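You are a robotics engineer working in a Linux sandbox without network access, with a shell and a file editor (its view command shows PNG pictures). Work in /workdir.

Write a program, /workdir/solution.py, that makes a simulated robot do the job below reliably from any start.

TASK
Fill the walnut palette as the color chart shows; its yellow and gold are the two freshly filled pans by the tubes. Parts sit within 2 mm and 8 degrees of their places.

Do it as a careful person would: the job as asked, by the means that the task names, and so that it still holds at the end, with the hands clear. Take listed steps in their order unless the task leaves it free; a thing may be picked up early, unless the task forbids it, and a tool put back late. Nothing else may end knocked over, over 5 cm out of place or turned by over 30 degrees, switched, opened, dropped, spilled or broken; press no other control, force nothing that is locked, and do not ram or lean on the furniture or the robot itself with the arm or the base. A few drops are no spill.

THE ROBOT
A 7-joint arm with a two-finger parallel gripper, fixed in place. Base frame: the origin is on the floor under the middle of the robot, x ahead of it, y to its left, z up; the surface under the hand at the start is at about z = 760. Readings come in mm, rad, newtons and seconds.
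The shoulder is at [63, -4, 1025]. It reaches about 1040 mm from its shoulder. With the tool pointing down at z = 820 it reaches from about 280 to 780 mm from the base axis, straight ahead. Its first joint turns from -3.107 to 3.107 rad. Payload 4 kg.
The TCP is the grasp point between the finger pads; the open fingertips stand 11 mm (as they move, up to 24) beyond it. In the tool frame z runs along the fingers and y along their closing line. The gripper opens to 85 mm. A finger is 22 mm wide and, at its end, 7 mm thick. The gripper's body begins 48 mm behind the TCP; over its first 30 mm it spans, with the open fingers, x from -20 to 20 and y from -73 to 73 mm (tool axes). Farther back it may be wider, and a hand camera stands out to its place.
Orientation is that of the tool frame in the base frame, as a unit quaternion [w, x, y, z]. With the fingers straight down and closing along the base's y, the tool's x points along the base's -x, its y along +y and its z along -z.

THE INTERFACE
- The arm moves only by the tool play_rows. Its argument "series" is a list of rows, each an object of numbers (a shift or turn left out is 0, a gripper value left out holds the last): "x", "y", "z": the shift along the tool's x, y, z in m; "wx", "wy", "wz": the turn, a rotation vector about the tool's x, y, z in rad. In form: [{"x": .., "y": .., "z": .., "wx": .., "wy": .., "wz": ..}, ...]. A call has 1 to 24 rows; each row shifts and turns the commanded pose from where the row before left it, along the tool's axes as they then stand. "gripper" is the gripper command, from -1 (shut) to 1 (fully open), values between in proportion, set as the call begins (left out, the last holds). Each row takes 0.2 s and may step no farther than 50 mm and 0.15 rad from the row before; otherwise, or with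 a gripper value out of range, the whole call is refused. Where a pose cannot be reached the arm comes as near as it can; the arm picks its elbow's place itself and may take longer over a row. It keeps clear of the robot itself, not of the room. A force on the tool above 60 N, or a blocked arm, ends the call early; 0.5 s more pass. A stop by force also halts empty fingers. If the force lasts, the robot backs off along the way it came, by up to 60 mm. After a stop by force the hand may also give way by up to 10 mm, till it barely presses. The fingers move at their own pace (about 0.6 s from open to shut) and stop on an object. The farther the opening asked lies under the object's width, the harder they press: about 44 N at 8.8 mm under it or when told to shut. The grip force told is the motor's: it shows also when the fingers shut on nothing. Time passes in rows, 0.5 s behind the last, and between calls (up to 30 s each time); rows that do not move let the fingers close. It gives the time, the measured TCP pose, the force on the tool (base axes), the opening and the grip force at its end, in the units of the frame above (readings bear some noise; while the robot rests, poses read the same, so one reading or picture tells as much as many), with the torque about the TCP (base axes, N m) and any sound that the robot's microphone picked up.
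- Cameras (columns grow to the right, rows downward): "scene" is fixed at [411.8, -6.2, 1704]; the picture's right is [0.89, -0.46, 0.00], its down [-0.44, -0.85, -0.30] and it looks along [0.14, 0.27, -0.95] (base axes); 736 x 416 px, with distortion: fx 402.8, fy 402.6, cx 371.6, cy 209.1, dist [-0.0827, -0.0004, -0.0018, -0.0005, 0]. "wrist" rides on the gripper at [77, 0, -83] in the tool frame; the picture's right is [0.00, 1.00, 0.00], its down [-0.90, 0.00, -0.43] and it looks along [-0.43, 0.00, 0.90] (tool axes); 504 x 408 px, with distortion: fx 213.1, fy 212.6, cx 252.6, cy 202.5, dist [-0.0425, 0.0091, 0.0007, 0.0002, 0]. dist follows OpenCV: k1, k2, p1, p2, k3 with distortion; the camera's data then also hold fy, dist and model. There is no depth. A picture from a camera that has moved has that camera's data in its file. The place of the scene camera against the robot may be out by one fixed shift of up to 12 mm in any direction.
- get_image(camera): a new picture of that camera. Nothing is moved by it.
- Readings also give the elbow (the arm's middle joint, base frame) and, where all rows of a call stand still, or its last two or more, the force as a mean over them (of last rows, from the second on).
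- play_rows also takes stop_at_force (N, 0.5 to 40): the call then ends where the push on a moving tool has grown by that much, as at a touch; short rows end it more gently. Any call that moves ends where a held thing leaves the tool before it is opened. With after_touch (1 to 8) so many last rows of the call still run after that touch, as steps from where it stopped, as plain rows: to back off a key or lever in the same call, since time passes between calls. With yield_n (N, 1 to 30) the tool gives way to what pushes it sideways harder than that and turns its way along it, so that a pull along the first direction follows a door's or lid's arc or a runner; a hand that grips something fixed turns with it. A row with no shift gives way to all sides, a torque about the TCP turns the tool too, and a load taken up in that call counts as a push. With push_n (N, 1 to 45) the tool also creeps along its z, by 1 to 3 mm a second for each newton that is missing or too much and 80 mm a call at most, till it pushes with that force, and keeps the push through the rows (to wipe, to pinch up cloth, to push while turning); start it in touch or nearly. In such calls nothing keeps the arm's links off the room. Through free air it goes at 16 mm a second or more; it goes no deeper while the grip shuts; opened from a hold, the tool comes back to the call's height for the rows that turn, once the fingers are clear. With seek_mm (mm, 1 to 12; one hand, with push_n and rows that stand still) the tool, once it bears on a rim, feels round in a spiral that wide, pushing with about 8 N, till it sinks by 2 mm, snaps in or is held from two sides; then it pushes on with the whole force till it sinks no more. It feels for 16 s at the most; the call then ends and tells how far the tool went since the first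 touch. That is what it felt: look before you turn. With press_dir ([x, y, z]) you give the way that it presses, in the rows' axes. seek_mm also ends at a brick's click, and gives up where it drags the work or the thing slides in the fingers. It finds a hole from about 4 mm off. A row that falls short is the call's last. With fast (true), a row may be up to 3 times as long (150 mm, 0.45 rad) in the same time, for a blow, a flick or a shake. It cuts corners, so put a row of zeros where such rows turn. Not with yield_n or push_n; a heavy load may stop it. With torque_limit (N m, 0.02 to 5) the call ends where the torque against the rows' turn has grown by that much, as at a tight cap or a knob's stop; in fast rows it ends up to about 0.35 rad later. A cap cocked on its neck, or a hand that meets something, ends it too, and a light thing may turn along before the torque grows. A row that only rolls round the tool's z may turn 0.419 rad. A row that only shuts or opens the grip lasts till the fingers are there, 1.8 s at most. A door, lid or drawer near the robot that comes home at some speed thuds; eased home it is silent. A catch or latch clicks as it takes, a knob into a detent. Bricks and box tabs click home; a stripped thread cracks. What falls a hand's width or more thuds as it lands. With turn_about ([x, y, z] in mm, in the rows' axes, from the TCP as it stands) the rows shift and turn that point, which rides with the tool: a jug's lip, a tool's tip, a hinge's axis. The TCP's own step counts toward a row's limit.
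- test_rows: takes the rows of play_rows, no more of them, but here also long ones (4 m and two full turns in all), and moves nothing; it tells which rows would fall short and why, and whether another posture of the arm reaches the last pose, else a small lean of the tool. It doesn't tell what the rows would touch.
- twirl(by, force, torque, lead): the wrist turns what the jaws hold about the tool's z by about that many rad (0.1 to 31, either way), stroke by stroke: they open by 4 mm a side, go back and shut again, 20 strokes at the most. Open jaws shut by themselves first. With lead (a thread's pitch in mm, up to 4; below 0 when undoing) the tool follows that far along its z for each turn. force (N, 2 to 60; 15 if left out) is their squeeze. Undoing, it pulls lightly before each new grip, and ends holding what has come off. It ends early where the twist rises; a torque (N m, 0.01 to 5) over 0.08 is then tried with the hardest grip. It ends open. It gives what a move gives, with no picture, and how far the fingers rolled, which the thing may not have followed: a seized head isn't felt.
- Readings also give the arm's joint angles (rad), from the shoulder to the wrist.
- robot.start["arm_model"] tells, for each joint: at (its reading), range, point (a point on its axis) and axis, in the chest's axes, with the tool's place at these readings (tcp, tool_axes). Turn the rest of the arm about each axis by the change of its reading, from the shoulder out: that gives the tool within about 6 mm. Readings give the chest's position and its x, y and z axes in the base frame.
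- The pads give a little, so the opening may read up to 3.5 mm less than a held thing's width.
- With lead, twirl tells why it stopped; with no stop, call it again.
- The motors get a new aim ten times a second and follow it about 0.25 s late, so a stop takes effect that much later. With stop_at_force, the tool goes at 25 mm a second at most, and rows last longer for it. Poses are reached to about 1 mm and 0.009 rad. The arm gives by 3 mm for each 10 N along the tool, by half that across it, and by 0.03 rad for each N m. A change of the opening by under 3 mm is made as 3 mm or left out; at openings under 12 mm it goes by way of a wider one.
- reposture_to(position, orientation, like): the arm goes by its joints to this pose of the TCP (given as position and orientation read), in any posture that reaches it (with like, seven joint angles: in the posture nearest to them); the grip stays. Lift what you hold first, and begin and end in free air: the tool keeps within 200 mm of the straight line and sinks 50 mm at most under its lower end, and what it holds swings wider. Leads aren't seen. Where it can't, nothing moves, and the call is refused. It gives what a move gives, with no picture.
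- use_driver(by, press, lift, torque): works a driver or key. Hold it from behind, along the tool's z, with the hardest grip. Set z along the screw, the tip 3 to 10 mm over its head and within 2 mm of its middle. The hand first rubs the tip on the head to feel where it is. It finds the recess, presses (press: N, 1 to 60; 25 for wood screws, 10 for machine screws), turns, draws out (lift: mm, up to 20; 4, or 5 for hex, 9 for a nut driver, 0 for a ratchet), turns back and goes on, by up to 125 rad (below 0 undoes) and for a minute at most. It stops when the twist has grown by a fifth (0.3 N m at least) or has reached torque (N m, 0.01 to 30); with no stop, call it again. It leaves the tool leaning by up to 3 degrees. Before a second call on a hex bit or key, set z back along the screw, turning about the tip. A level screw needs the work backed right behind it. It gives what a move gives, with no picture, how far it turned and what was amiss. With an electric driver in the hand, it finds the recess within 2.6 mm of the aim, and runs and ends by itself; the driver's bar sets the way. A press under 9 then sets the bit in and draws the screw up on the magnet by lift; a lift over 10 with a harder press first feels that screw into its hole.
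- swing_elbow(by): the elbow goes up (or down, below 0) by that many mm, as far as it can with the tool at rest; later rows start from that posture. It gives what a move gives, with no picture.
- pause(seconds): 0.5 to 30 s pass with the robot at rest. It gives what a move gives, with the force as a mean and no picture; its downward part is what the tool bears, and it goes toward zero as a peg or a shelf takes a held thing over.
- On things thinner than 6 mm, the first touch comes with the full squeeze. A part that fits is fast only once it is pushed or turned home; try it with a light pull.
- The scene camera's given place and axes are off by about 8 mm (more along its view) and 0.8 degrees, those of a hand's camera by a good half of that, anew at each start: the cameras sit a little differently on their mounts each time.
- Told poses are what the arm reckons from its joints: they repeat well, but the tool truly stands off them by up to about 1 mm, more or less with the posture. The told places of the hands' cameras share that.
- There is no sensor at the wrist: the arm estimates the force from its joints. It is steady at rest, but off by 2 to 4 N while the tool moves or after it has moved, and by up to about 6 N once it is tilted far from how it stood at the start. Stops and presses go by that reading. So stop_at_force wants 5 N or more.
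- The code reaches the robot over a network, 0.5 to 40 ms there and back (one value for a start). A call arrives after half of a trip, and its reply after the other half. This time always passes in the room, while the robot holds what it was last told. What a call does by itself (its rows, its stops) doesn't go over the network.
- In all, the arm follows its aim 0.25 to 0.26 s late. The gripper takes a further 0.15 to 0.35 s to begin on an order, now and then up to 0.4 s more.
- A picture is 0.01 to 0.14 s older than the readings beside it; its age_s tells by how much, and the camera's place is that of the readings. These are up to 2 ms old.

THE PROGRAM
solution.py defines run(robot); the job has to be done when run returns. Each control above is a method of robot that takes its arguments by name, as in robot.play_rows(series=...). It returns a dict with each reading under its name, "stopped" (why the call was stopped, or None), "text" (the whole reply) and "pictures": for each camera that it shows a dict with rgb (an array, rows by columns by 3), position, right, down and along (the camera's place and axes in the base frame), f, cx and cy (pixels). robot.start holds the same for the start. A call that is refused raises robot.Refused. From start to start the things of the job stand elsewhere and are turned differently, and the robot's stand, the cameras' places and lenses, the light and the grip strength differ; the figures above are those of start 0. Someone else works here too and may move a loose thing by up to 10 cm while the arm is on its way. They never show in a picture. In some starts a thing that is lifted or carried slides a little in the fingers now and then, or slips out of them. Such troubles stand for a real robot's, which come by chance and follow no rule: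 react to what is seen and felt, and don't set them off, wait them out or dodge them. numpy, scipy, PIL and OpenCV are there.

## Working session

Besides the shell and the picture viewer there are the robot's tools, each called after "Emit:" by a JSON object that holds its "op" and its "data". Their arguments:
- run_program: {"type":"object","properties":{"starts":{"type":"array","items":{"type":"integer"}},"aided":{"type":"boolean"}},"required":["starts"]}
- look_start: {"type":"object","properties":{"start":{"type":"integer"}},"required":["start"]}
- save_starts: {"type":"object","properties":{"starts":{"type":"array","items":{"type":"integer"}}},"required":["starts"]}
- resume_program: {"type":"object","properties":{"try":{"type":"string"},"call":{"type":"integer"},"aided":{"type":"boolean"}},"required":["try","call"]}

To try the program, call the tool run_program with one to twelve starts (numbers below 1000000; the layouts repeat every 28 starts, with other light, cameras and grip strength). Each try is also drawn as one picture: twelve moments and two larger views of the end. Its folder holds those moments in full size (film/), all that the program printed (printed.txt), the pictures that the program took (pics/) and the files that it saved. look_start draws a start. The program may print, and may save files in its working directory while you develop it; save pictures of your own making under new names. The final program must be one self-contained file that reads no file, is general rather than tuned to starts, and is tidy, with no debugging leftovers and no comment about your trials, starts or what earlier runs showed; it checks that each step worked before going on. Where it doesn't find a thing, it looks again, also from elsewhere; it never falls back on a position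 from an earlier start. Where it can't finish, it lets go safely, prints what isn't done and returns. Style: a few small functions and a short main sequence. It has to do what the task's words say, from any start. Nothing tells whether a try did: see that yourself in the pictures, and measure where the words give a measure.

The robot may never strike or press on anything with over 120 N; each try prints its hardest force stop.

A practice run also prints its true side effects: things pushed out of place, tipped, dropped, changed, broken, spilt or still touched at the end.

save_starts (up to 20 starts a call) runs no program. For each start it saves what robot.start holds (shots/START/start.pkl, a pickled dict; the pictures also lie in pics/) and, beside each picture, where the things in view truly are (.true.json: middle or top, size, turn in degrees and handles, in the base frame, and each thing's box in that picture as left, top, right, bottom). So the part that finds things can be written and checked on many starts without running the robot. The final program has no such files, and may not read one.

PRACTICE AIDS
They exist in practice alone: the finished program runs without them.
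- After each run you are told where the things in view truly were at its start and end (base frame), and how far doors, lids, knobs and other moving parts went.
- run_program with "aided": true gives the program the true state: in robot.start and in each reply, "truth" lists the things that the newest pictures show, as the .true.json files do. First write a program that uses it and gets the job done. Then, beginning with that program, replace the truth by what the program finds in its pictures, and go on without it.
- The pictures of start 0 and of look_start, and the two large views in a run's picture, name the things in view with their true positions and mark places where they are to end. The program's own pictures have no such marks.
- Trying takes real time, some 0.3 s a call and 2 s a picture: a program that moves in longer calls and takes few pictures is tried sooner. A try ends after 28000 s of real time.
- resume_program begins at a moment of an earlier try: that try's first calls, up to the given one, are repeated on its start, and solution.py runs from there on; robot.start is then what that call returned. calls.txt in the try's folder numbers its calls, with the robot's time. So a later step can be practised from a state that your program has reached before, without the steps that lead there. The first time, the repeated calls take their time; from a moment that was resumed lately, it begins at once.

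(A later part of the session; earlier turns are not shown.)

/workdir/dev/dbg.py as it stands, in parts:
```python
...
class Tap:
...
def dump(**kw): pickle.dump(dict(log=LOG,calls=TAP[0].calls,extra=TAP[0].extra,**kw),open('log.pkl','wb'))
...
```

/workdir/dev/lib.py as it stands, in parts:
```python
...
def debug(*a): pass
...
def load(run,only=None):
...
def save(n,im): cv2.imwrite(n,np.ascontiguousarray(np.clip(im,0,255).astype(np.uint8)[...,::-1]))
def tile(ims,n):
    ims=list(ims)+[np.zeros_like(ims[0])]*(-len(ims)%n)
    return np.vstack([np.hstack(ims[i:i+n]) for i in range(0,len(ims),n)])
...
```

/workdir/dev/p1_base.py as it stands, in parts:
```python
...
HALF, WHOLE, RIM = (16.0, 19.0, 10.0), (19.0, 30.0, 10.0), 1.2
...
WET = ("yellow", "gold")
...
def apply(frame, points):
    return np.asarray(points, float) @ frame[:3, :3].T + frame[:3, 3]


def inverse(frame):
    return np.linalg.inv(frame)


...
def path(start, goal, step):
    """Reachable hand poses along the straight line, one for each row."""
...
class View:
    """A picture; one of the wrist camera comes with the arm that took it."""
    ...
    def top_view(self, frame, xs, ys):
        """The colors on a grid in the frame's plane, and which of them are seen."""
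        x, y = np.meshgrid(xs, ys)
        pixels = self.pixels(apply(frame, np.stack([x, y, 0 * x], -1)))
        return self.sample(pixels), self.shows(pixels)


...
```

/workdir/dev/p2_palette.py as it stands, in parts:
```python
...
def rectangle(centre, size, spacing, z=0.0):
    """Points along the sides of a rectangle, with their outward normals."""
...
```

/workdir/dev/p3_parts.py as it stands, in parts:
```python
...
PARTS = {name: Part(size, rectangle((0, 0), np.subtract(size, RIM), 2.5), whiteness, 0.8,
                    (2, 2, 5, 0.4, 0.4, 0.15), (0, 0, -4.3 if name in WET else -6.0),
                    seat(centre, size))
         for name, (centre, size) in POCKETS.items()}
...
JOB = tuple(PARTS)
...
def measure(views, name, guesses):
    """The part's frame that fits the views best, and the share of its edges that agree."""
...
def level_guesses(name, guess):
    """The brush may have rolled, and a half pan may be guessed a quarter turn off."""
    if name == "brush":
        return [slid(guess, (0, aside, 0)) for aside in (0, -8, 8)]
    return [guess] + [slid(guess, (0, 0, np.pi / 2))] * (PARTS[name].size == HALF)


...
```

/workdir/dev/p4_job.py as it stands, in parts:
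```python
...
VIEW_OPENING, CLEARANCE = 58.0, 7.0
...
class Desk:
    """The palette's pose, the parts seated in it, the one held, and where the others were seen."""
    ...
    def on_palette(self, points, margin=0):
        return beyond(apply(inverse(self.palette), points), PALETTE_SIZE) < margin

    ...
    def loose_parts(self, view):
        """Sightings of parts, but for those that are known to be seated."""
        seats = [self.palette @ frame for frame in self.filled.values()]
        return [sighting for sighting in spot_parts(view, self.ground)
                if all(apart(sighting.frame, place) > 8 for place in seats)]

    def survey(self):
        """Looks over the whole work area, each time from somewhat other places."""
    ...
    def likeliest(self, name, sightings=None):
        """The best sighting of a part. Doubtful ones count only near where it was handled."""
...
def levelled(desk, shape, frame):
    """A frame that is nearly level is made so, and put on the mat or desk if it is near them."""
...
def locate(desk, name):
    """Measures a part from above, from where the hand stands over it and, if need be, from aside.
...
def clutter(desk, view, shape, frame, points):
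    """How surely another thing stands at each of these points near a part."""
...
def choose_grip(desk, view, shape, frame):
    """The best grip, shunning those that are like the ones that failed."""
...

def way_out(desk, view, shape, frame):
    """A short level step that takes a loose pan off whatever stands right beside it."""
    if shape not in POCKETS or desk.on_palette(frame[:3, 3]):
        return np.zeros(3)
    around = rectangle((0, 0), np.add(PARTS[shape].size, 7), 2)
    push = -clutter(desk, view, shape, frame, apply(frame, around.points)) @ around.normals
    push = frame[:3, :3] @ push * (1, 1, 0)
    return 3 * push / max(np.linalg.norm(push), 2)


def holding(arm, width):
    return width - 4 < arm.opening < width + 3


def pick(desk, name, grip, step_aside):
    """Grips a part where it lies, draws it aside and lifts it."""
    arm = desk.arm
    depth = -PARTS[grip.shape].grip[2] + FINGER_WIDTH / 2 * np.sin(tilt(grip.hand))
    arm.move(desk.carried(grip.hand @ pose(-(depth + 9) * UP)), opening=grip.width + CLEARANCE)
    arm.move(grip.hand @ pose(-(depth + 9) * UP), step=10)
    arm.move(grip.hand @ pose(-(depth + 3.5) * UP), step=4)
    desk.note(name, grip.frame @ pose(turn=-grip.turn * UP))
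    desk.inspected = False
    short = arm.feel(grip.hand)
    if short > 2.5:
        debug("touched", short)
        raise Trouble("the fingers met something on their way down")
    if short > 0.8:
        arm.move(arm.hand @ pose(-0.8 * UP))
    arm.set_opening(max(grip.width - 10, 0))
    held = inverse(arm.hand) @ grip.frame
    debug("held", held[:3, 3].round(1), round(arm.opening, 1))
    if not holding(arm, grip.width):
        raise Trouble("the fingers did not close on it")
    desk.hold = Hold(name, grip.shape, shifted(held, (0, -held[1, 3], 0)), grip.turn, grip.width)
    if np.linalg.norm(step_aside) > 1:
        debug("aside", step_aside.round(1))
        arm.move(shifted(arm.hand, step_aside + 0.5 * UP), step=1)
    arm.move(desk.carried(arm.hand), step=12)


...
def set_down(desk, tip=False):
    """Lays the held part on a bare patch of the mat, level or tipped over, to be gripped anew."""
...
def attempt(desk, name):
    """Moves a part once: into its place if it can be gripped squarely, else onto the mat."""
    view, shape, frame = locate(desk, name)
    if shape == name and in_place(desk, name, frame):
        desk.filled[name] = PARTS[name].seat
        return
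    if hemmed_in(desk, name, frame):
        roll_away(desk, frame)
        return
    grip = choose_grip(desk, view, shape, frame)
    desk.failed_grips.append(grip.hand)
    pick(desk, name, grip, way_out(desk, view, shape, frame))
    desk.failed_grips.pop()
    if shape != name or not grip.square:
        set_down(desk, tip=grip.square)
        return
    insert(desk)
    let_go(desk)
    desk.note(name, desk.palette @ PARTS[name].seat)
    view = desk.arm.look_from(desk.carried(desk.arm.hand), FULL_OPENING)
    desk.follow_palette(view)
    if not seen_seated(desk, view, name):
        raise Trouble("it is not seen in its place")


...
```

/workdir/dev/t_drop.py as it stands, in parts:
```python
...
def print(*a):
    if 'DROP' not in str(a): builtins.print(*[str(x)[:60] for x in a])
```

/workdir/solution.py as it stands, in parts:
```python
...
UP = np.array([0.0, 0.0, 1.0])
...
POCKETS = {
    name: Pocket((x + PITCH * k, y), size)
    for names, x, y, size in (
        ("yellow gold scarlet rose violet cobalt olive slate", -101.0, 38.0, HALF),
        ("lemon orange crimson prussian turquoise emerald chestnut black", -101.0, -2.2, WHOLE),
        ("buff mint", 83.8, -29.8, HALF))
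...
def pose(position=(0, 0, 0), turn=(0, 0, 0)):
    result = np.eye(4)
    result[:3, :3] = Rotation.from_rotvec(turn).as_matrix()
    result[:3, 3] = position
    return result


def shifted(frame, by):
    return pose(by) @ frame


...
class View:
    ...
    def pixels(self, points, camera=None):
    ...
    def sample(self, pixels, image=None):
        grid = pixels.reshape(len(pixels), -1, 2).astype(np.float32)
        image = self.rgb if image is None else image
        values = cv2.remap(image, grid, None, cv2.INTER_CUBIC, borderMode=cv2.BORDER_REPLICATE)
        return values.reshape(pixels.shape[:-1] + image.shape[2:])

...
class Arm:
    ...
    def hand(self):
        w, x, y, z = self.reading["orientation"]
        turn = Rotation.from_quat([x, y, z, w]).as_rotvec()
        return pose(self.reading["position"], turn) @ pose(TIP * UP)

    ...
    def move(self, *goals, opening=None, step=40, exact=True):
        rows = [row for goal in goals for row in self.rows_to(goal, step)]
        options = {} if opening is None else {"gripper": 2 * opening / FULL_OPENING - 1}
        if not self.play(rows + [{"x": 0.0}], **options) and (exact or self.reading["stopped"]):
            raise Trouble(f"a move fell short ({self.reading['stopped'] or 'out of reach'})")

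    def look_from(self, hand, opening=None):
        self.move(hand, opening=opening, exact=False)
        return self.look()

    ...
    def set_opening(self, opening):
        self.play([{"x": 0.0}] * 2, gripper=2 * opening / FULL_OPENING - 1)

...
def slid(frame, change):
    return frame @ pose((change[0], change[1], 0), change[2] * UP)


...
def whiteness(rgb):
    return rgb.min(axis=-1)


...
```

```bash
cd /workdir; cat /tmp/r1.py; echo ------; cat /tmp/r4.py; echo ------; cat dev/t_peek.py; echo ------; cat dev/t_job.py; echo -----; cat dev/dbg.py; cat dev/lib.py; ls runs | tail -12
```

```text
exec(open('/workdir/dev/lib.py').read())
import json
from types import SimpleNamespace as NS
d=load('051_start6015',only=[]); mount=d['mount']; pal=d['palette']
def pic(run,n):
    p=json.load(open(f'/workdir/runs/{run}/pics/{n:03d}_wrist.json')); p['rgb']=cv2.imread(f'/workdir/runs/{run}/pics/{n:03d}_wrist.png')[...,::-1]; return p
c=[c for c in d['calls'] if c[0]<d['log'][3]['n']][-1]; w,x,y,z=c[2]
l=pickle.load(open('/workdir/runs/051_start6015/log.pkl','rb'))['log'][3]
told=inverse(pose(c[1],Rotation.from_quat([x,y,z,w]).as_rotvec())@pose(TIP*UP))@told_camera(l['pic'])
def view(n,op=58):
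    p=pic('050_start6015',n); return View(p,NS(hand=told_camera(p)@inverse(told),mount=mount,opening=op))
vs=[view(564),view(566)]
desk=Desk(None,pal); desk.filled={n:PARTS[n].seat for n in JOB if n!='gold'}
s=desk.likeliest('gold',desk.loose_parts(vs[0]))
frame,share=measure(vs,'gold',level_guesses('gold',s.frame)); print(frame[:3,3],np.degrees([tilt(frame),heading(frame)]),share)
frame=levelled(desk,'gold',frame); print(frame[:3,3])
for g in sorted(grips(desk,vs[0],'gold',frame),key=lambda g:g.cost)[:5]: print(round(g.turn,1),apply(inverse(g.frame),g.hand[:3,3]),g.square,round(g.cost,1),clutter(desk,vs[0],'gold',frame,apply(g.hand,finger_room(g.width))).sum())
g=choose_grip(desk,vs[0],'gold',frame); print(way_out(desk,vs[0],'gold',frame)@frame[:3,:3])
grid=np.arange(-40,40,0.1); im=vs[0].top_view(frame,grid,-grid)[0].copy()
for sgn in (-1,1):
    q=apply(inverse(frame)@g.hand,[(a,sgn*(g.width/2+3.5+b),0) for a,b in((-11,0),(11,0),(11,7),(-11,7))])
    cv2.polylines(im,[np.int32(np.c_[q[:,0]+40,40-q[:,1]]*10)],True,(255,0,0),2)
save('/tmp/a.png',im)
------
exec(open('/workdir/dev/lib.py').read())
import re
ims=[]
for f in sorted(glob.glob('/workdir/runs/0[3-5]*/debug.txt')):
    run=f.split('/')[3]; L=open(f).read().splitlines()
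    idx=[i for i,l in enumerate(L) if 'grip gold 4.7 [-7' in l and any('aside' in m for m in L[i:i+4])]
    if not idx or not os.path.exists(f.replace('debug.txt','log.pkl')): continue
    i=idx[0]; p=int(re.search(r' p(\d+)',L[i])[1])
    dr=[int(re.search(r' p(\d+)',l)[1]) for l in L[i:] if 'drift gold' in l]
    if not dr: continue
    d=load(run,only=[p-1,p,dr[0]])
    t=[t for t in d['log'][p]['truth'] or [] if 'quin' in t['name']]
    if not t: continue
    G=pose(np.add(t[0]['centre'],(0,0,5)),np.radians(t[0]['yaw']+90)*UP)
    if (inverse(G)@d['palette'])[1,3]<0: G=slid(G,(0,0,np.pi))
    g=np.arange(-42,42,0.34)
    pair=[d['log'][k]['view'].top_view(G,g-5,-g[:190]-20)[0].copy() for k in (p-1,dr[0])]
    im=np.vstack(pair); cv2.putText(im,run,(3,14),0,0.45,(255,255,0),1); ims.append(im)
    c=[c for c in d['calls'] if c[0]>d['log'][p]['n']]
    k=[j for j,x in enumerate(c) if x[3]<17.5][0]
    print(run,[apply(inverse(G),x[1]).round(1).tolist() for x in c[k-1:k+2]])
save('/tmp/a.png',tile(ims,5))
------


GOLD = pose((521.5, 395.6, 770), np.radians(147.1) * UP)
REF = [slid(GOLD, (x, y, np.radians(t))) for x, y, t in ((11.3, -19, 111.4), (-13.8, -16, 70.5))]
def empties(view):
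    """shift and turn of the two loose empties, by template search"""
    out = []; white = whiteness(view.rgb); o = PARTS['gold'].outline
    for f in REF:
        best = (-1e9,)
        g = np.arange(-9, 9.1, 0.75); xy = np.stack([*np.meshgrid(g, g), np.zeros((len(g), len(g)))], -1).reshape(-1, 1, 3)
        for a in range(-90, 90, 3):
            r = pose(turn=np.radians(a) * UP)
            rim, outer = (view.sample(view.pixels(apply(f, xy + apply(r, o.points + k * o.normals))), white) for k in (0, 1.8))
            s = (np.minimum(rim, 220) - 0.5 * outer).mean(axis=1)
            if s.max() > best[0]: best = (s.max(), a, np.linalg.norm(xy[s.argmax()]))
        out.append(f'{best[1]:d}deg {best[2]:.0f}mm ({best[0]:.0f})')
    return out
def run(robot):
    arm = Arm.__new__(Arm); arm.robot, arm.reading = robot, robot.start; arm.aim = arm.hand
    arm.mount = np.array([[0.00457, -0.90208, -0.43155, 78.90712], [0.99995, 0.00805, -0.00626, -0.8431], [0.00912, -0.4315, 0.90207, -105.34847], [0.0, 0.0, 0.0, 1.0]])
    home = arm.hand; back = -home[:3, 0] * (1, 1, 0); side = home[:3, 1] * (1, 1, 0)
    def at(b, u, s=0): return shifted(home, b * back + u * UP + s * side)
    def check(tag): print(tag, (inverse(home) @ arm.hand)[:3, 3].round(1), *empties(arm.look()))
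    plan(arm, at, check)
def regrip(arm, at, check, s):
    arm.set_opening(23)
    for _ in range(6):
        arm.move(at(0, 0, s), step=2)
        miss = (inverse(at(0, 0, s)) @ arm.hand)[:3, 3]
        if abs(miss[1]) < 0.25 and abs(miss).max() < 0.8: break
        arm.move(at(0, 2, s), step=2)
    arm.set_opening(6); check(f'shut {s}')
def leave(arm, at, check):
    arm.move(shifted(arm.hand, (at(3, 0.5) - at(0, 0))[:3, 3]), step=1); arm.move(shifted(arm.hand, 15 * UP), step=12); check('away')
------
_run, _work = run, work
KEEP = {}
def work(desk):
    KEEP['desk'] = desk
    _work(desk)
def run(robot):
    robot = Tap(robot)
    try:
        _run(robot)
    finally:
        desk = KEEP.get('desk')
        dump(mount=desk and desk.arm.mount, palette=desk and desk.palette)
-----


# ---- development only
import pickle, time
LOG=[];TAG=[''];TAP=[None];LAST={}
def debug(*a):
    open("debug.txt","a").write(f"[{TAP[0].n} p{len(LOG)-1}] "+" ".join(map(str,a)).replace('np.float64','')+"\n")
def debug_color(f,c): pass
def debug_drift(view, hold):
    guess = view.hand @ hold.frame
    frame, misses = fit_part([view], hold.name, guess, (3, 0.01, 0.01, 1e-4, 1e-4, 1e-4), (3, 1.5))
    LOG[-1]['hold']=(hold.name,hold.frame)
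    tr=[t for t in LOG[-1]['truth'] or [] if tkey(t['name'])==hold.name]
    debug("drift", hold.name, round(apply(inverse(guess), frame[:3, 3])[0], 2), round(agreement(misses,1),2), len(misses),
          'true',[(apply(inverse(guess),t['centre'])+(0,0,5)).round(1).tolist()+[t['tilt']] for t in tr])
def tkey(n): return 'yellow' if 'aryl' in n else 'gold' if 'quin' in n else n.split()[0]
class Tap:
    def __init__(s,r): s._r=r; s.start=r.start; s.Refused=r.Refused; s.last=r.start; s.n=0; TAP[0]=s; s.pos={}; s.calls=[]; s.extra=[]
    def __getattr__(s,k):
        f=getattr(s._r,k)
        def g(**kw):
            out=f(**kw); s.n+=1
            if k=='get_image':
                LOG.append(dict(n=s.n,pic=dict(out['pictures'][kw['camera']]),truth=out.get('truth'),opening=s.last['gripper_width'],joints=s.last['joint angles'],tag=TAG[0]))
            elif 'position' in out:
                s.last=out
                s.calls.append((s.n,out['position'],out['orientation'],out['gripper_width'],out['gripper_force'],out['wrist_force'],out['stopped'],out.get('truth')));s.extra.append((s.n,k,kw,out['joint angles'],out['elbow'],out['text']))
                if out['stopped'] and 'as much as was asked' not in out['stopped']: debug('  !!',k,out['stopped'][:200])
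                if 'sound' in out['text'] or 'thud' in out['text']: debug('  SOUND',out['text'][-200:])
            for t in out.get('truth') or []:
                p=np.array(t['centre']); q=s.pos.get(t['name'])
                if q is not None and np.linalg.norm(p-q[0])>2.5 and np.linalg.norm(p-np.array(s.last['position'])+25*UP)>20 and not q[1]:
                    debug('  MOVED',t['name'],q[0],p,t['tilt'])
                s.pos[t['name']]=(p,np.linalg.norm(p-np.array(s.last['position'])+25*UP)<20)
            return out
        return g
def dump(**kw): pickle.dump(dict(log=LOG,calls=TAP[0].calls,extra=TAP[0].extra,**kw),open('log.pkl','wb'))
def report(desk): debug('palette',desk.palette[:3,3].round(1),np.degrees(heading(desk.palette)))
import glob,pickle,sys,os,time
for f in sorted(glob.glob('/workdir/dev/p[0-9]_*.py')): exec(compile(open(f).read(),f,'exec'))
def debug(*a): pass
np.set_printoptions(suppress=True,linewidth=200,precision=2)
def load(run,only=None):
    d=pickle.load(open(f'/workdir/runs/{run}/log.pkl','rb'))
    from types import SimpleNamespace as NS
    for k,l in enumerate(d['log']):
        if only is not None and k not in only: l['pic']=None; continue
        if l['pic']['rgb'].shape[1]!=504: l['view']=View(l['pic']); continue
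        c=[c for c in d['calls'] if c[0]<l['n']][-1]; w,x,y,z=c[2]
        P=pose(c[1],Rotation.from_quat([x,y,z,w]).as_rotvec())@pose(TIP*UP)
        l['view']=View(l['pic'],NS(hand=P,mount=d['mount'],opening=l['opening']))
    return d
def save(n,im): cv2.imwrite(n,np.ascontiguousarray(np.clip(im,0,255).astype(np.uint8)[...,::-1]))
def tile(ims,n):
    ims=list(ims)+[np.zeros_like(ims[0])]*(-len(ims)%n)
    return np.vstack([np.hstack(ims[i:i+n]) for i in range(0,len(ims),n)])
COL=[]
def debug_color(f,c): COL.append((f[:3,3],c))
def recal(d):
    vs=[l['view'] for l in d['log'] if l['tag']=='cal']
    d['mount'],d['palette']=fit_mount(vs,d['mount'],d['palette'])
    for l in d['log']: l['view']=View(l['pic'],d['mount'],l['opening'])
    return d
050_start6021
050_start6022
050_start6023
051_start6015
052_start6015
053_start6015
054_start6015
055_start6015
056_start6015
057_start6015
058_start6015
059_start6015
```

```bash
cd /workdir; python3 /tmp/ends.py 050; cat /tmp/ends.py
```

```text
import glob,sys,cv2,numpy as np,os
ims=[]
for d in sorted(glob.glob(f'/workdir/runs/{sys.argv[1]}_start*')):
    f=sorted(glob.glob(d+'/pics/*_wrist.png'),key=lambda s:int(os.path.basename(s).split('_')[0]))[-1]
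    im=cv2.imread(f)[20:250]
    im=np.clip(im*(110/im.mean())**0.6,0,255).astype(np.uint8)
    cv2.putText(im,d.split('start')[-1],(5,20),0,0.6,(255,255,255),2); ims.append(im)
ims+=[0*ims[0]]*(-len(ims)%3)
cv2.imwrite('/tmp/a.png',np.vstack([np.hstack(ims[i:i+3]) for i in range(0,len(ims),3)]))
```

View /tmp/a.png

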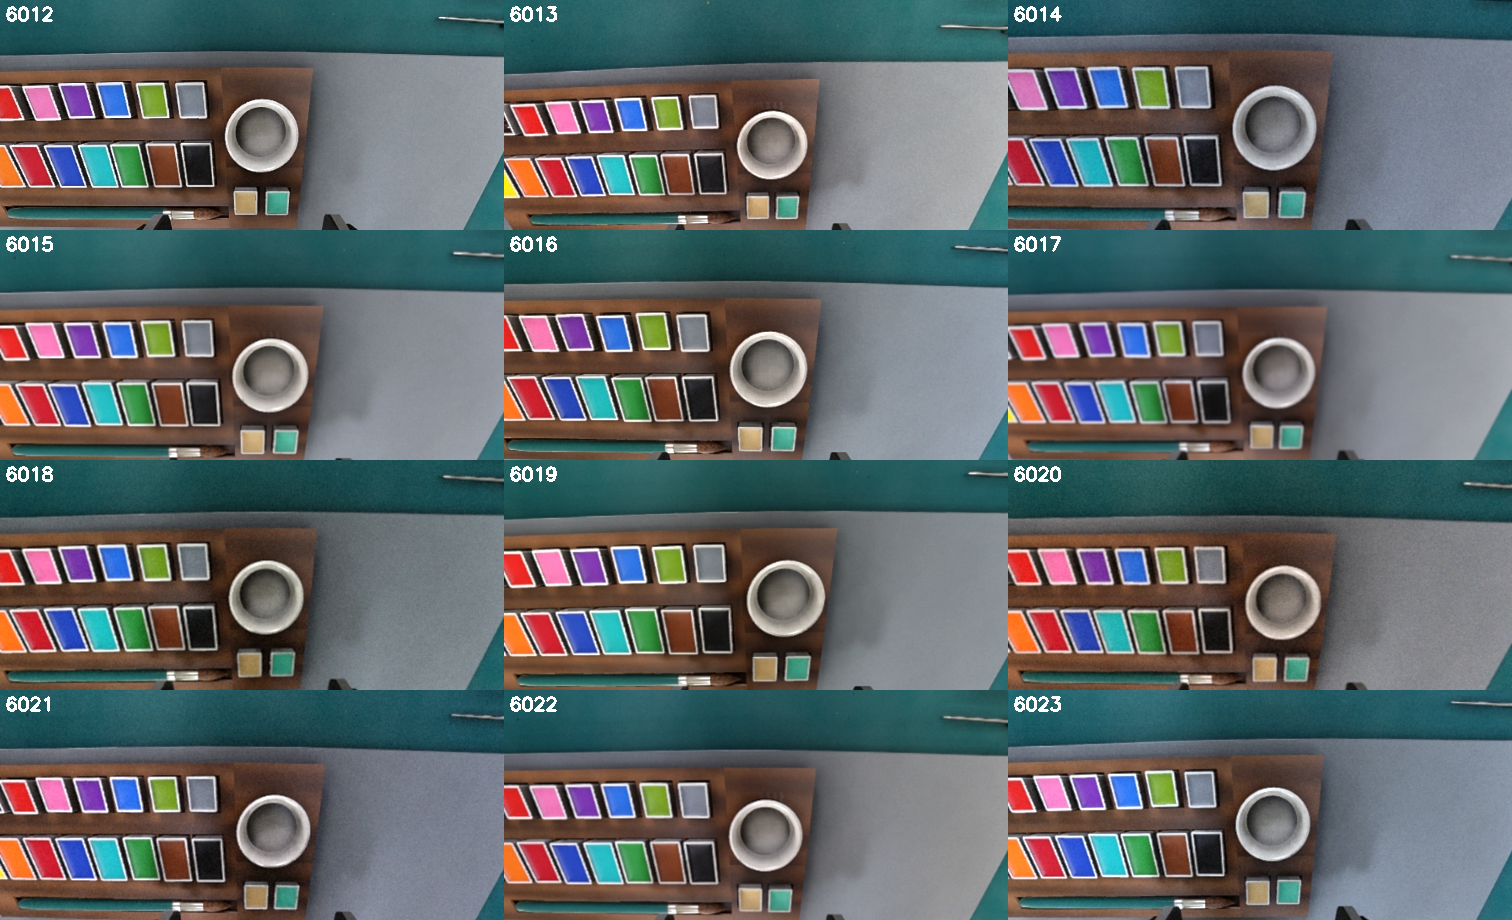

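```bash
cd /workdir; python3 /tmp/r1.py
```

```text
[521.51 395.58 770.03] [  3.89 147.12] 1.0
[521.51 395.58 770.4 ]
4.7 [-7.  -0.  -4.3] False 19.8 0.22326667606830597
4.7 [-4.   0.  -4.3] False 36.3 19.767471000552177
4.7 [-2.   0.  -4.3] False 65.4 50.86453936994076
3.1 [-0.   0.  -4.3] True 92.8 90.26142208650708
4.7 [ 0.   0.  -4.3] False 94.3 81.69124366343021
[0.52 2.95 0.  ]
```

View /tmp/a.png

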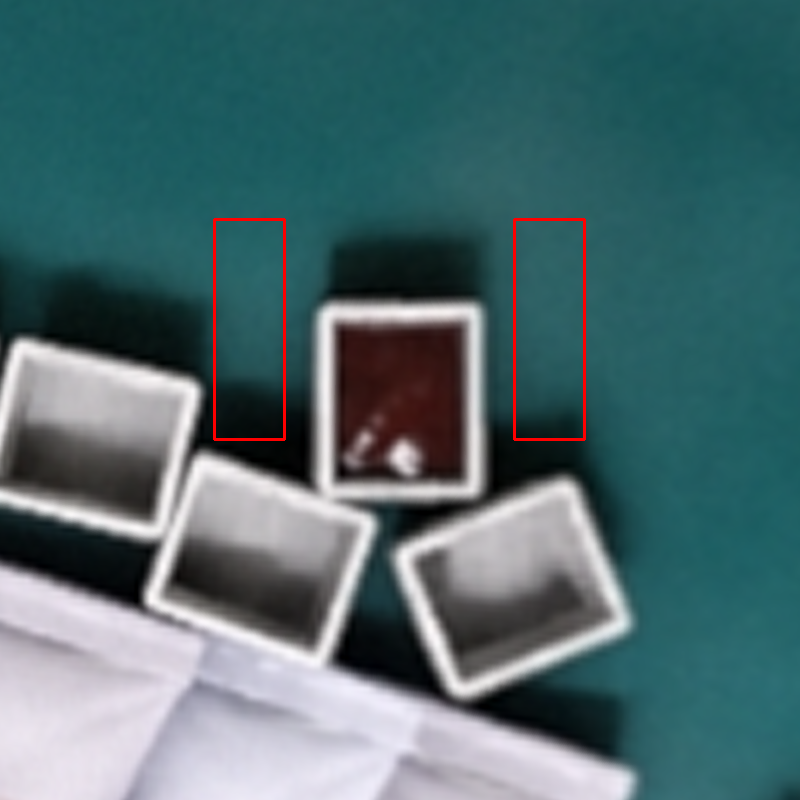

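```bash
cd /workdir; grep -l aside runs/*/debug.txt | wc -l; grep -h -B3 aside runs/0[3-5]*/debug.txt | grep -E "grip|held|aside" | sed 's/^\[[0-9]* p[0-9]*\] //' | paste - - - | awk '{print}' | head -80
```

```text
31
grip gold 4.7 [-7.   0.  -4.3] False 20 0	held [ 6.9 -0.4 -4.9] 15.8	aside [-2.  -2.2  0. ]
grip violet 4.7 [ 7. -0. -6.] False 43 2	held [-3.7 -1.2 -6.7] 16.0	aside [ 0.5 -3.  -0. ]
grip gold 4.7 [-7.   0.  -4.3] False 21 0	held [ 6.7  0.  -4.7] 16.0	aside [-3.  -0.2  0. ]
grip slate 3.1 [-4.  0. -6.] True 37 0	held [ 3.4 -0.5 -5.7] 19.2	aside [0.1 3.  0. ]
grip violet 4.7 [ 0.  0. -6.] False 35 0	held [ 0.   0.3 -6. ] 15.9	aside [-2.4 -1.9  0. ]
grip slate 4.7 [ 4.  0. -6.] False 17 1	held [-6.1 -0.  -3.6] 16.1	aside [2.1 2.1 0. ]
grip olive 4.7 [ 0.  0. -6.] False 13 3	held [ 3.5 -0.6 -4.8] 16.3	aside [ 3.  -0.2 -0. ]
grip emerald 0.0 [ 7.  0. -6.] False 43 8	held [-8.4  0.1 -4.6] 29.9	aside [ 3.  -0.2  0. ]
grip slate 0.0 [ 7.  0. -6.] False 54 0	held [-8.5  1.1 -2.6] 19.2	aside [1.4 2.7 0. ]
grip gold 4.7 [-7.   0.  -4.3] False 20 0	held [ 6.4  0.2 -4.4] 16.0	aside [-2.  -2.2  0. ]
grip violet 3.1 [ 0.  0. -6.] False 13 2	held [ 3.9  0.2 -5.3] 19.2	aside [ 2.6 -1.5 -0. ]
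grip slate 0.0 [ 7.  0. -6.] False 24 0	held [-8.8 -0.3 -2.6] 19.1	aside [1. 1. 0.]
grip lemon 4.7 [ 0.  0. -6.] False 20 0	held [-0.4  0.1 -5.4] 18.7	aside [-0.4  1.1  0. ]
grip orange 0.0 [-0. -0. -6.] False 13 0	held [ 3.5  0.1 -4.4] 29.9	aside [ 2.   2.2 -0. ]
grip gold 4.7 [-7.   0.  -4.3] False 19 0	held [ 7.6 -0.3 -4.2] 16.1	aside [-2.  -2.2  0. ]
grip olive 4.7 [-0.  0. -6.] False 237 0	held [-0.4  0.2 -5.6] 16.1	aside [ 0.2 -3.   0. ]
grip violet 4.7 [ 0.  0. -6.] False 21 0	held [ 0.5  0.7 -6.2] 16.3	aside [-2.3 -1.9  0. ]
grip violet 3.1 [-7.  0. -6.] False 161 0	held [ 6.9 -0.2 -5.9] 19.2	aside [-1.1  1.9  0. ]
grip emerald 4.7 [-0.  0. -6.] False 12 0	held [-2.9 -0.4 -5.7] 18.8	aside [2.1 2.1 0. ]
grip violet 4.7 [-0.  0. -6.] False 31 0	held [ 0.1 -1.4 -6.6] 16.0	aside [-2.4 -1.9  0. ]
grip olive 0.0 [-7.  0. -6.] False 123 0	held [ 6.9  0.2 -5.8] 19.1	aside [ 0.6 -1.2  0. ]
grip emerald 4.7 [ 0. -0. -6.] False 12 0	held [-2.4  0.2 -5.9] 18.8	aside [2.2 2.1 0. ]
grip slate 4.7 [ 4.  0. -6.] False 16 1	held [-6.  -0.  -4.3] 16.1	aside [-2.7 -1.4 -0. ]
grip violet 3.1 [-7.  0. -6.] False 38 4	held [ 9.4 -0.1 -1.5] 19.1	aside [-1.9 -2.3 -0. ]
grip cobalt 0.0 [ 7.  0. -6.] False 21 1	held [-8.2  0.1 -2.4] 19.2	aside [2.1 2.1 0. ]
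grip cobalt 0.0 [-4.  0. -6.] False 17 0	held [ 3.7  0.4 -5.5] 19.2	aside [-1.4 -2.6  0. ]
grip lemon 4.7 [-0.  0. -6.] False 16 0	held [-0.2 -0.4 -6.3] 18.9	aside [0.3 1.8 0. ]
grip gold 0.0 [-0.  -0.  -4.3] False 13 1	held [ 2.2  0.1 -3.7] 19.2	aside [ 0.7  0.8 -0. ]
grip violet 0.0 [-7.  0. -6.] False 20 2	held [ 8.3 -0.5 -1.3] 19.2	aside [ 1.   2.8 -0. ]
grip emerald 4.7 [ 0.  0. -6.] False 13 0	held [-0.2  0.4 -5.5] 18.8	aside [-2.8 -1.   0. ]
grip gold 4.7 [-7.   0.  -4.3] False 20 0	held [ 7.2  0.1 -4.9] 16.0	aside [-2.  -2.2  0. ]
grip violet 4.7 [-0.  0. -6.] False 28 0	held [-0.5  0.2 -5.9] 15.9	aside [-2.4 -1.9  0. ]
grip emerald 4.7 [ 0. -0. -6.] False 12 1	held [-2.8 -0.4 -5.6] 18.8	aside [2.1 2.1 0. ]
grip cobalt 0.0 [ 7.  0. -6.] False 25 1	held [-8.8 -0.6 -1.4] 19.2	aside [2.4 0.1 0. ]
grip slate 4.7 [ 0.  0. -6.] False 12 4	held [-4.  -0.2 -5.3] 16.5	aside [ 2. -0.  0.]
grip gold 4.7 [-7.   0.  -4.3] False 21 0	held [ 7.  0. -4.] 15.9	aside [-3.  -0.2  0. ]
grip gold 3.1 [-7.   0.  -4.3] False 22 0	held [ 6.6 -0.  -4.4] 19.2	aside [0.1 3.  0. ]
grip violet 0.0 [-4. -0. -6.] False 18 0	held [ 6.3 -0.3 -2.7] 19.2	aside [ 1.1  2.8 -0. ]
grip gold 4.7 [-7.  -0.  -4.3] False 19 0	held [ 6.8  0.5 -4.2] 16.0	aside [-2.  -2.3  0. ]
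grip mint 3.1 [-4.  0. -6.] True 32 0	held [ 4.1 -0.5 -6.1] 19.4	aside [0.2 1.  0. ]
grip violet 4.7 [ 7.  0. -6.] False 62 3	held [-2.8 -3.6 -6.2] 16.0	aside [ 1.1 -2.8 -0. ]
grip gold 4.7 [-7.   0.  -4.3] False 20 0	held [ 6.3  0.4 -5. ] 16.0	aside [-3.  -0.2  0. ]
grip violet 4.7 [ 0.  0. -6.] False 21 0	held [-0.4  0.3 -6.4] 15.9	aside [-2.4 -1.8  0. ]
grip orange 1.6 [-0.  0. -6.] False 16 0	held [-0.9  0.4 -5.9] 18.8	aside [-2.4  1.8  0. ]
grip emerald 4.7 [ 0. -0. -6.] False 12 1	held [-2.5  0.  -5.4] 19.2	aside [2.1 2.1 0. ]
grip turquoise 1.6 [-7.  0. -6.] False 48 8	held [ 8.2 -0.  -4.4] 19.2	aside [ 3.  -0.4  0. ]
grip cobalt 4.7 [ 7.  0. -6.] False 38 10	held [-8.4 -0.  -4.6] 16.4	aside [2.2 2.  0. ]
grip gold 4.7 [-7.  -0.  -4.3] False 20 0	held [ 8.   0.4 -4.2] 16.3	aside [-1.8 -2.4  0. ]
grip violet 4.7 [-2.  0. -6.] False 17 8	held [ 4.4  0.3 -3.8] 16.4	aside [-1.  -1.1  0. ]
grip lemon 4.7 [ 0.  0. -6.] False 15 0	held [-0.9  0.7 -6.3] 18.8	aside [1.3 1.5 0. ]
grip gold 4.7 [-7.   0.  -4.3] False 20 0	held [ 6.7 -0.1 -3.7] 16.0	aside [-3.  -0.2  0. ]
grip violet 3.1 [-7.  0. -6.] False 32 5	held [ 9.  -0.7 -0.8] 19.5	aside [-1.9 -2.1 -0. ]
grip cobalt 0.0 [ 7.  0. -6.] False 28 0	held [-9.1 -0.1 -1.5] 19.3	aside [1.4 1.6 0. ]
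grip slate 0.0 [ 7.  0. -6.] False 48 0	held [-8.9  0.4 -2. ] 19.1	aside [1.3 2.7 0. ]
grip gold 4.7 [-7.   0.  -4.3] False 20 0	held [ 8.   0.8 -4.6] 16.3	aside [-2.1 -2.2  0. ]
```

```bash
cd /workdir; cat > /tmp/r5.py <<'E'
exec(open('/workdir/dev/lib.py').read())
import re
ims=[]; keep=[]
for f in sorted(glob.glob('/workdir/runs/0[2-5]*/debug.txt')):
    run=f.split('/')[3]; L=open(f).read().splitlines()
    if not os.path.exists(f.replace('debug.txt','log.pkl')): continue
    for nm in WET:
        idx=[i for i,l in enumerate(L) if f' grip {nm} ' in l]
        if not idx: continue
        i=idx[0]; p=int(re.search(r' p(\d+)',L[i])[1])
        sg=[int(re.search(r' p(\d+)',l)[1]) for l in L[:i] if f'sight {nm}' in l]
        if not sg: continue
        try: d=load(run,only=[sg[-1],p])
        except Exception as e: continue
        if d.get('mount') is None: continue
        vs=[d['log'][k]['view'] for k in (sg[-1],p)]
        desk=Desk(None,d['palette']); desk.filled={n:PARTS[n].seat for n in JOB if n!=nm}
        s=desk.likeliest(nm,desk.loose_parts(vs[0]))
        if s is None or s.name!=nm: continue
        frame,share=measure(vs,nm,level_guesses(nm,s.frame)); frame=levelled(desk,nm,frame)
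        keep.append((run,nm,vs,d['palette'],frame))
        print(run,nm,share,L[i],flush=True)
pickle.dump([(r,n,[v.__dict__ for v in vs],p,f) for r,n,vs,p,f in keep],open('/tmp/wet.pkl','wb'))
E
time python3 /tmp/r5.py | tail -5
```

```text
045_start4014 gold 0.9456521739130435 [672 p167] grip gold 3.1 [ 0.   0.  -4.3] True 3 0
045_start4015 yellow 1.0 [440 p93] grip yellow 3.1 [ 0.   0.  -4.3] True 2 0
045_start4015 gold 0.8260869565217391 [464 p99] grip gold 0.0 [ 0.   0.  -4.3] True 0 0
051_start6015 yellow 1.0 [476 p101] grip yellow 0.0 [ 0.   0.  -4.3] True 2 0
051_start6015 gold 0.9891304347826086 [496 p105] grip gold 4.7 [-7.   0.  -4.3] False 20 0
real	1m28.044s
user	1m24.186s
sys	0m4.958s
```

```bash
cd /workdir; cat > /tmp/r6.py <<'E'
exec(open('/workdir/dev/lib.py').read())
K=pickle.load(open('/tmp/wet.pkl','rb')); ims=[]
print(len(K))
for run,nm,vd,pal,frame in K:
    v=View.__new__(View); v.__dict__=vd[0]
    desk=Desk(None,pal); desk.filled={n:PARTS[n].seat for n in JOB if n!=nm}
    g=choose_grip(desk,v,nm,frame); out=[]
    for dd in (4.2,5,6,7):
        around=rectangle((0,0),np.add(HALF,dd),0.5)
        c=clutter(desk,v,nm,frame,apply(frame,around.points))
        push=-c@around.normals; push=frame[:3,:3]@push
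        side=apply(inverse(g.frame),apply(frame,around.points))[:,1]
        out.append(f'{c.sum():5.1f} {push@g.frame[:3,1]:5.1f} [{c[side<0].sum():4.1f} {c[side>0].sum():4.1f}]')
    if c.sum()>0.5:
        print(run,int(run.split('start')[1])%28,nm,round(g.turn,1),'|'.join(out))
        grid=np.arange(-30,30,0.25); im=v.top_view(g.frame,grid,-grid)[0].copy(); cv2.putText(im,run[4:]+nm[0],(3,14),0,0.45,(255,255,0),1); ims.append(im)
save('/tmp/a.png',tile(ims,6))
E
python3 /tmp/r6.py; grep -n "def rectangle" -A16 dev/p2_palette.py
```

```text
131
022_start30 2 gold 4.7  18.3   2.1 [12.0  6.3]| 19.7   0.9 [10.3  9.5]| 17.6   1.2 [ 7.6 10.0]| 18.6   2.9 [ 8.4 10.2]
022_start34 6 gold 4.7  13.1   2.4 [ 9.6  3.5]| 15.9   1.2 [ 9.0  6.8]| 15.7   1.1 [ 7.2  8.6]| 15.3   1.1 [ 6.0  9.4]
024_start40 12 gold 4.7  19.5   3.0 [13.0  6.4]| 23.5   3.2 [13.4 10.1]| 24.5   3.6 [12.2 12.3]| 26.4   3.5 [12.3 14.1]
024_start42 14 gold 4.7  24.2   2.7 [15.9  8.3]| 23.5   2.1 [12.3 11.3]| 23.9   1.7 [ 9.9 14.0]| 26.1   1.9 [10.2 15.9]
024_start46 18 gold 4.7  21.8   2.3 [14.3  7.5]| 23.9   1.7 [12.4 11.5]| 23.8   2.2 [ 9.7 14.1]| 25.2   2.5 [ 9.9 15.2]
030_start40 12 gold 4.7  17.3   2.6 [12.4  4.9]| 18.4   1.5 [ 9.6  8.8]| 18.5   1.9 [ 8.2 10.3]| 19.6   2.2 [ 7.5 12.1]
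030_start43 15 gold 4.7  27.7   3.2 [19.2  8.5]| 34.4   3.4 [22.2 12.2]| 41.4   3.3 [24.6 16.8]| 47.6   3.4 [25.5 22.1]
030_start51 23 gold 4.7  27.7   2.9 [19.1  8.7]| 34.2   2.9 [21.3 12.9]| 37.9   3.0 [20.5 17.4]| 42.0   3.0 [19.9 22.1]
030_start55 27 gold 4.7  26.3   3.0 [19.0  7.3]| 33.5   2.7 [22.0 11.5]| 39.3   2.6 [23.1 16.2]| 44.9   2.9 [24.1 20.8]
036_start2002 14 gold 4.7  27.3   2.5 [18.3  9.0]| 31.2   2.2 [18.3 12.8]| 34.9   2.5 [17.2 17.7]| 40.7   2.2 [17.9 22.9]
036_start2006 18 gold 4.7  24.7   3.2 [16.5  8.2]| 25.4   3.0 [14.2 11.1]| 24.7   2.8 [11.1 13.6]| 26.6   2.3 [10.5 16.1]
040_start2002 14 gold 4.7  24.4   2.8 [17.7  6.7]| 28.5   2.8 [17.4 11.1]| 31.6   2.5 [16.1 15.5]| 34.4   2.4 [15.2 19.2]
040_start2003 15 gold 4.7  26.9   3.3 [19.6  7.2]| 33.1   3.3 [22.3 10.8]| 40.4   3.5 [24.9 15.5]| 47.4   3.0 [26.8 20.7]
045_start4006 2 gold 4.7  17.3   2.9 [12.3  5.0]| 17.1   2.0 [ 8.9  8.2]| 17.1   1.0 [ 7.8  9.3]| 14.6   1.5 [ 6.3  8.3]
045_start4010 6 gold 4.7  28.5   2.9 [20.1  8.4]| 35.7   2.9 [22.7 13.0]| 42.5   3.0 [25.1 17.4]| 48.3   2.7 [26.5 21.8]
051_start6015 23 gold 4.7  25.0   2.9 [18.6  6.5]| 30.9   3.0 [20.7 10.2]| 36.6   3.1 [21.9 14.7]| 39.8   3.5 [20.5 19.3]
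8:def rectangle(centre, size, spacing, z=0.0):
9-    """Points along the sides of a rectangle, with their outward normals."""
10-    points, normals = [], []
11-    for axis in (0, 1):
12-        count = max(2, int(size[1 - axis] / spacing))
13-        along = np.linspace(-0.5, 0.5, count + 2)[1:-1] * size[1 - axis]
14-        for side in (-1, 1):
15-            normal = side * np.eye(3)[axis]
16-            middle = np.r_[centre, z] + normal * size[axis] / 2
17-            points += [middle + t * np.eye(3)[1 - axis] for t in along]
18-            normals += [normal] * count
19-    return Outline(np.array(points), np.array(normals))
20-
21-
22-def circle(centre, radius, count, z=0.0):
23-    angles = np.arange(count) * 2 * np.pi / count
24-    normals = np.c_[np.cos(angles), np.sin(angles), np.zeros(count)]
```

View /tmp/a.png

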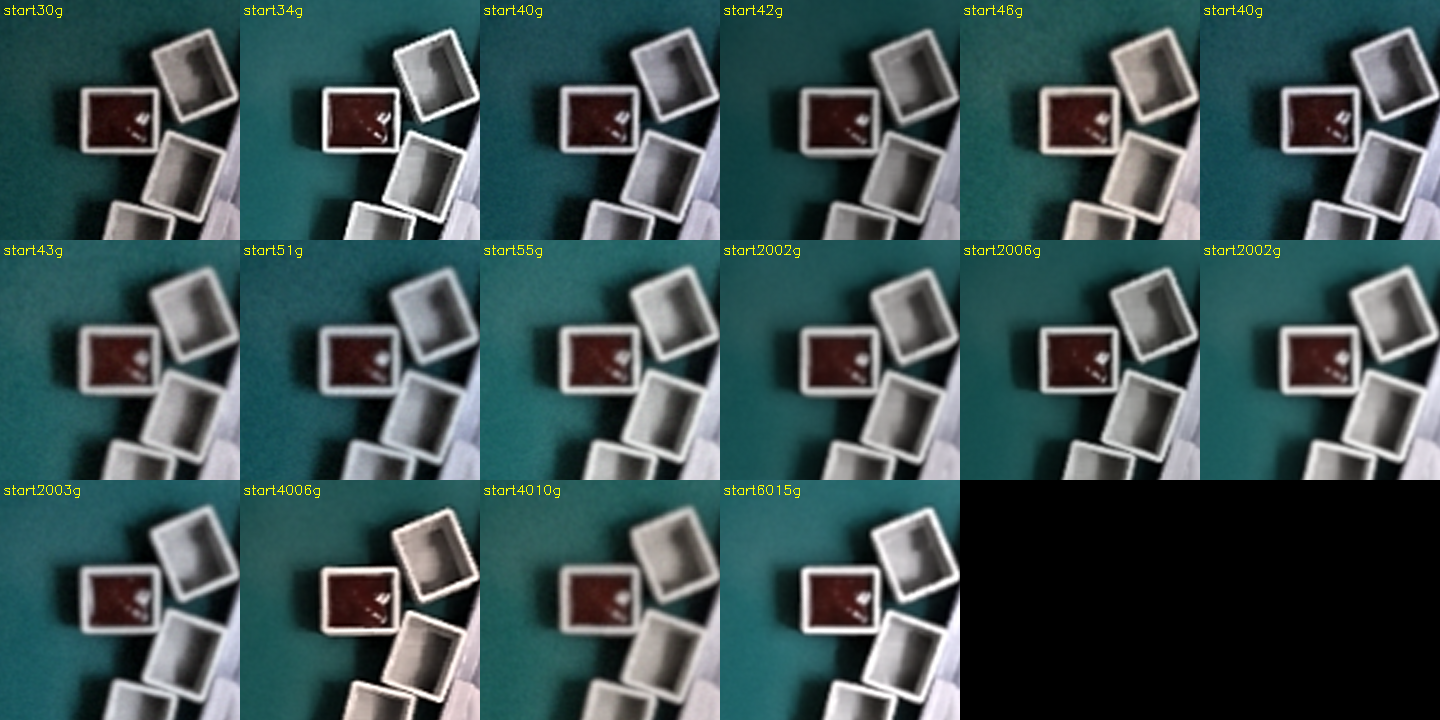

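```bash
cd /workdir; cp -r dev dev_bak6; python3 - <<'E'
f='/workdir/dev/p4_job.py'; s=open(f).read()
old=s[s.index('def way_out('):s.index('def holding(')]
new='''def crowding(desk, view, shape, frame, margin):
    """Points away from what stands within this margin of a loose pan, as far as that is wide."""
    if shape not in POCKETS or desk.on_palette(frame[:3, 3]):
        return np.zeros(3)
    around = rectangle((0, 0), np.add(PARTS[shape].size, 2 * margin), 0.5)
    push = -0.5 * clutter(desk, view, shape, frame, apply(frame, around.points)) @ around.normals
    return frame[:3, :3] @ push * (1, 1, 0)


def way_out(desk, view, frame, grip):
    """Two short level steps that take a loose pan off whatever stands right beside it.

    The first is for the open hand: the shutting fingers then push a wet pan out of touch
    with the things that have to stay. The second is made with the pan in hand.
    """
    touching, near = (crowding(desk, view, grip.shape, frame, margin) for margin in (2.1, 3.5))
    across = grip.hand[:3, 1] * (grip.shape in WET)
    return (2.5 * np.clip(touching @ across / 0.8, -1, 1) * across,
            3 * near / max(np.linalg.norm(near), 4))


'''
s=s.replace(old,new)
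s=s.replace('def pick(desk, name, grip, step_aside):','def pick(desk, name, grip, nudge, step_aside):')
s=s.replace('''        arm.move(arm.hand @ pose(-0.8 * UP))
    arm.set_opening(max(grip.width - 10, 0))
''','''        arm.move(arm.hand @ pose(-0.8 * UP))
    if np.linalg.norm(nudge) > 1:
        arm.move(shifted(grip.hand, nudge + (arm.hand[2, 3] - grip.hand[2, 3]) * UP), step=1)
    arm.set_opening(max(grip.width - 10, 0))
''')
s=s.replace('pick(desk, name, grip, way_out(desk, view, shape, frame))','pick(desk, name, grip, *way_out(desk, view, frame, grip))')
open(f,'w').write(s)
E
cat > dev/t_gold.py <<'E'


def empties(view, G):
    out = []; white = whiteness(view.rgb); o = PARTS['gold'].outline
    for f in [slid(G, (x, y, np.radians(t))) for x, y, t in ((11.3, -19, 111.4), (-13.8, -16, 70.5))]:
        best = (-1e9,)
        g = np.arange(-9, 9.1, 0.75); xy = np.stack([*np.meshgrid(g, g), np.zeros((len(g), len(g)))], -1).reshape(-1, 1, 3)
        for a in range(-90, 90, 3):
            r = pose(turn=np.radians(a) * UP)
            rim, outer = (view.sample(view.pixels(apply(f, xy + apply(r, o.points + k * o.normals))), white) for k in (0, 1.8))
            s = (np.minimum(rim, 220) - 0.5 * outer).mean(axis=1)
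            if s.max() > best[0]: best = (s.max(), a, np.linalg.norm(xy[s.argmax()]))
        out.append(f'{best[1]:d}deg {best[2]:.0f}mm')
    return out
def work(desk):
    desk.survey()
    view, shape, frame = locate(desk, 'gold')
    grip = choose_grip(desk, view, shape, frame)
    steps = way_out(desk, view, frame, grip)
    pick(desk, 'gold', grip, *steps)
    held = [l for l in open('debug.txt') if 'held' in l][-1].split('held')[1].strip()
    set_down(desk)
    after = desk.arm.look_from(view.hand, VIEW_OPENING)
    G = frame if steps[1] @ frame[:3, 1] > 0 else slid(frame, (0, 0, np.pi))
    print(round(grip.turn, 1), (steps[0] @ G[:3, :3]).round(1), held, empties(view, G), empties(after, G))
    g = np.arange(-42, 42, 0.34)
    im = np.vstack([v.top_view(G, g - 5, -g[:190] - 20)[0] for v in (view, after)])
    cv2.imwrite('pair.png', np.clip(im, 0, 255).astype(np.uint8)[..., ::-1])
    desk.filled = dict.fromkeys(JOB)
_run = run
def run(robot): _run(Tap(robot))
E
cd dev; cat p[0-9]_*.py dbg.py t_gold.py > ../solution.py; python3 -m pyflakes ../solution.py | head; python3 -c "
for l in (2,6,12,14,15,18,23,27): print([s for s in range(7000,7056) if s%28==l])"
```

```text
[7002, 7030]
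[7006, 7034]
[7012, 7040]
[7014, 7042]
[7015, 7043]
[7018, 7046]
[7023, 7051]
[7027, 7055]
python3.13: No module named pyflakes
```

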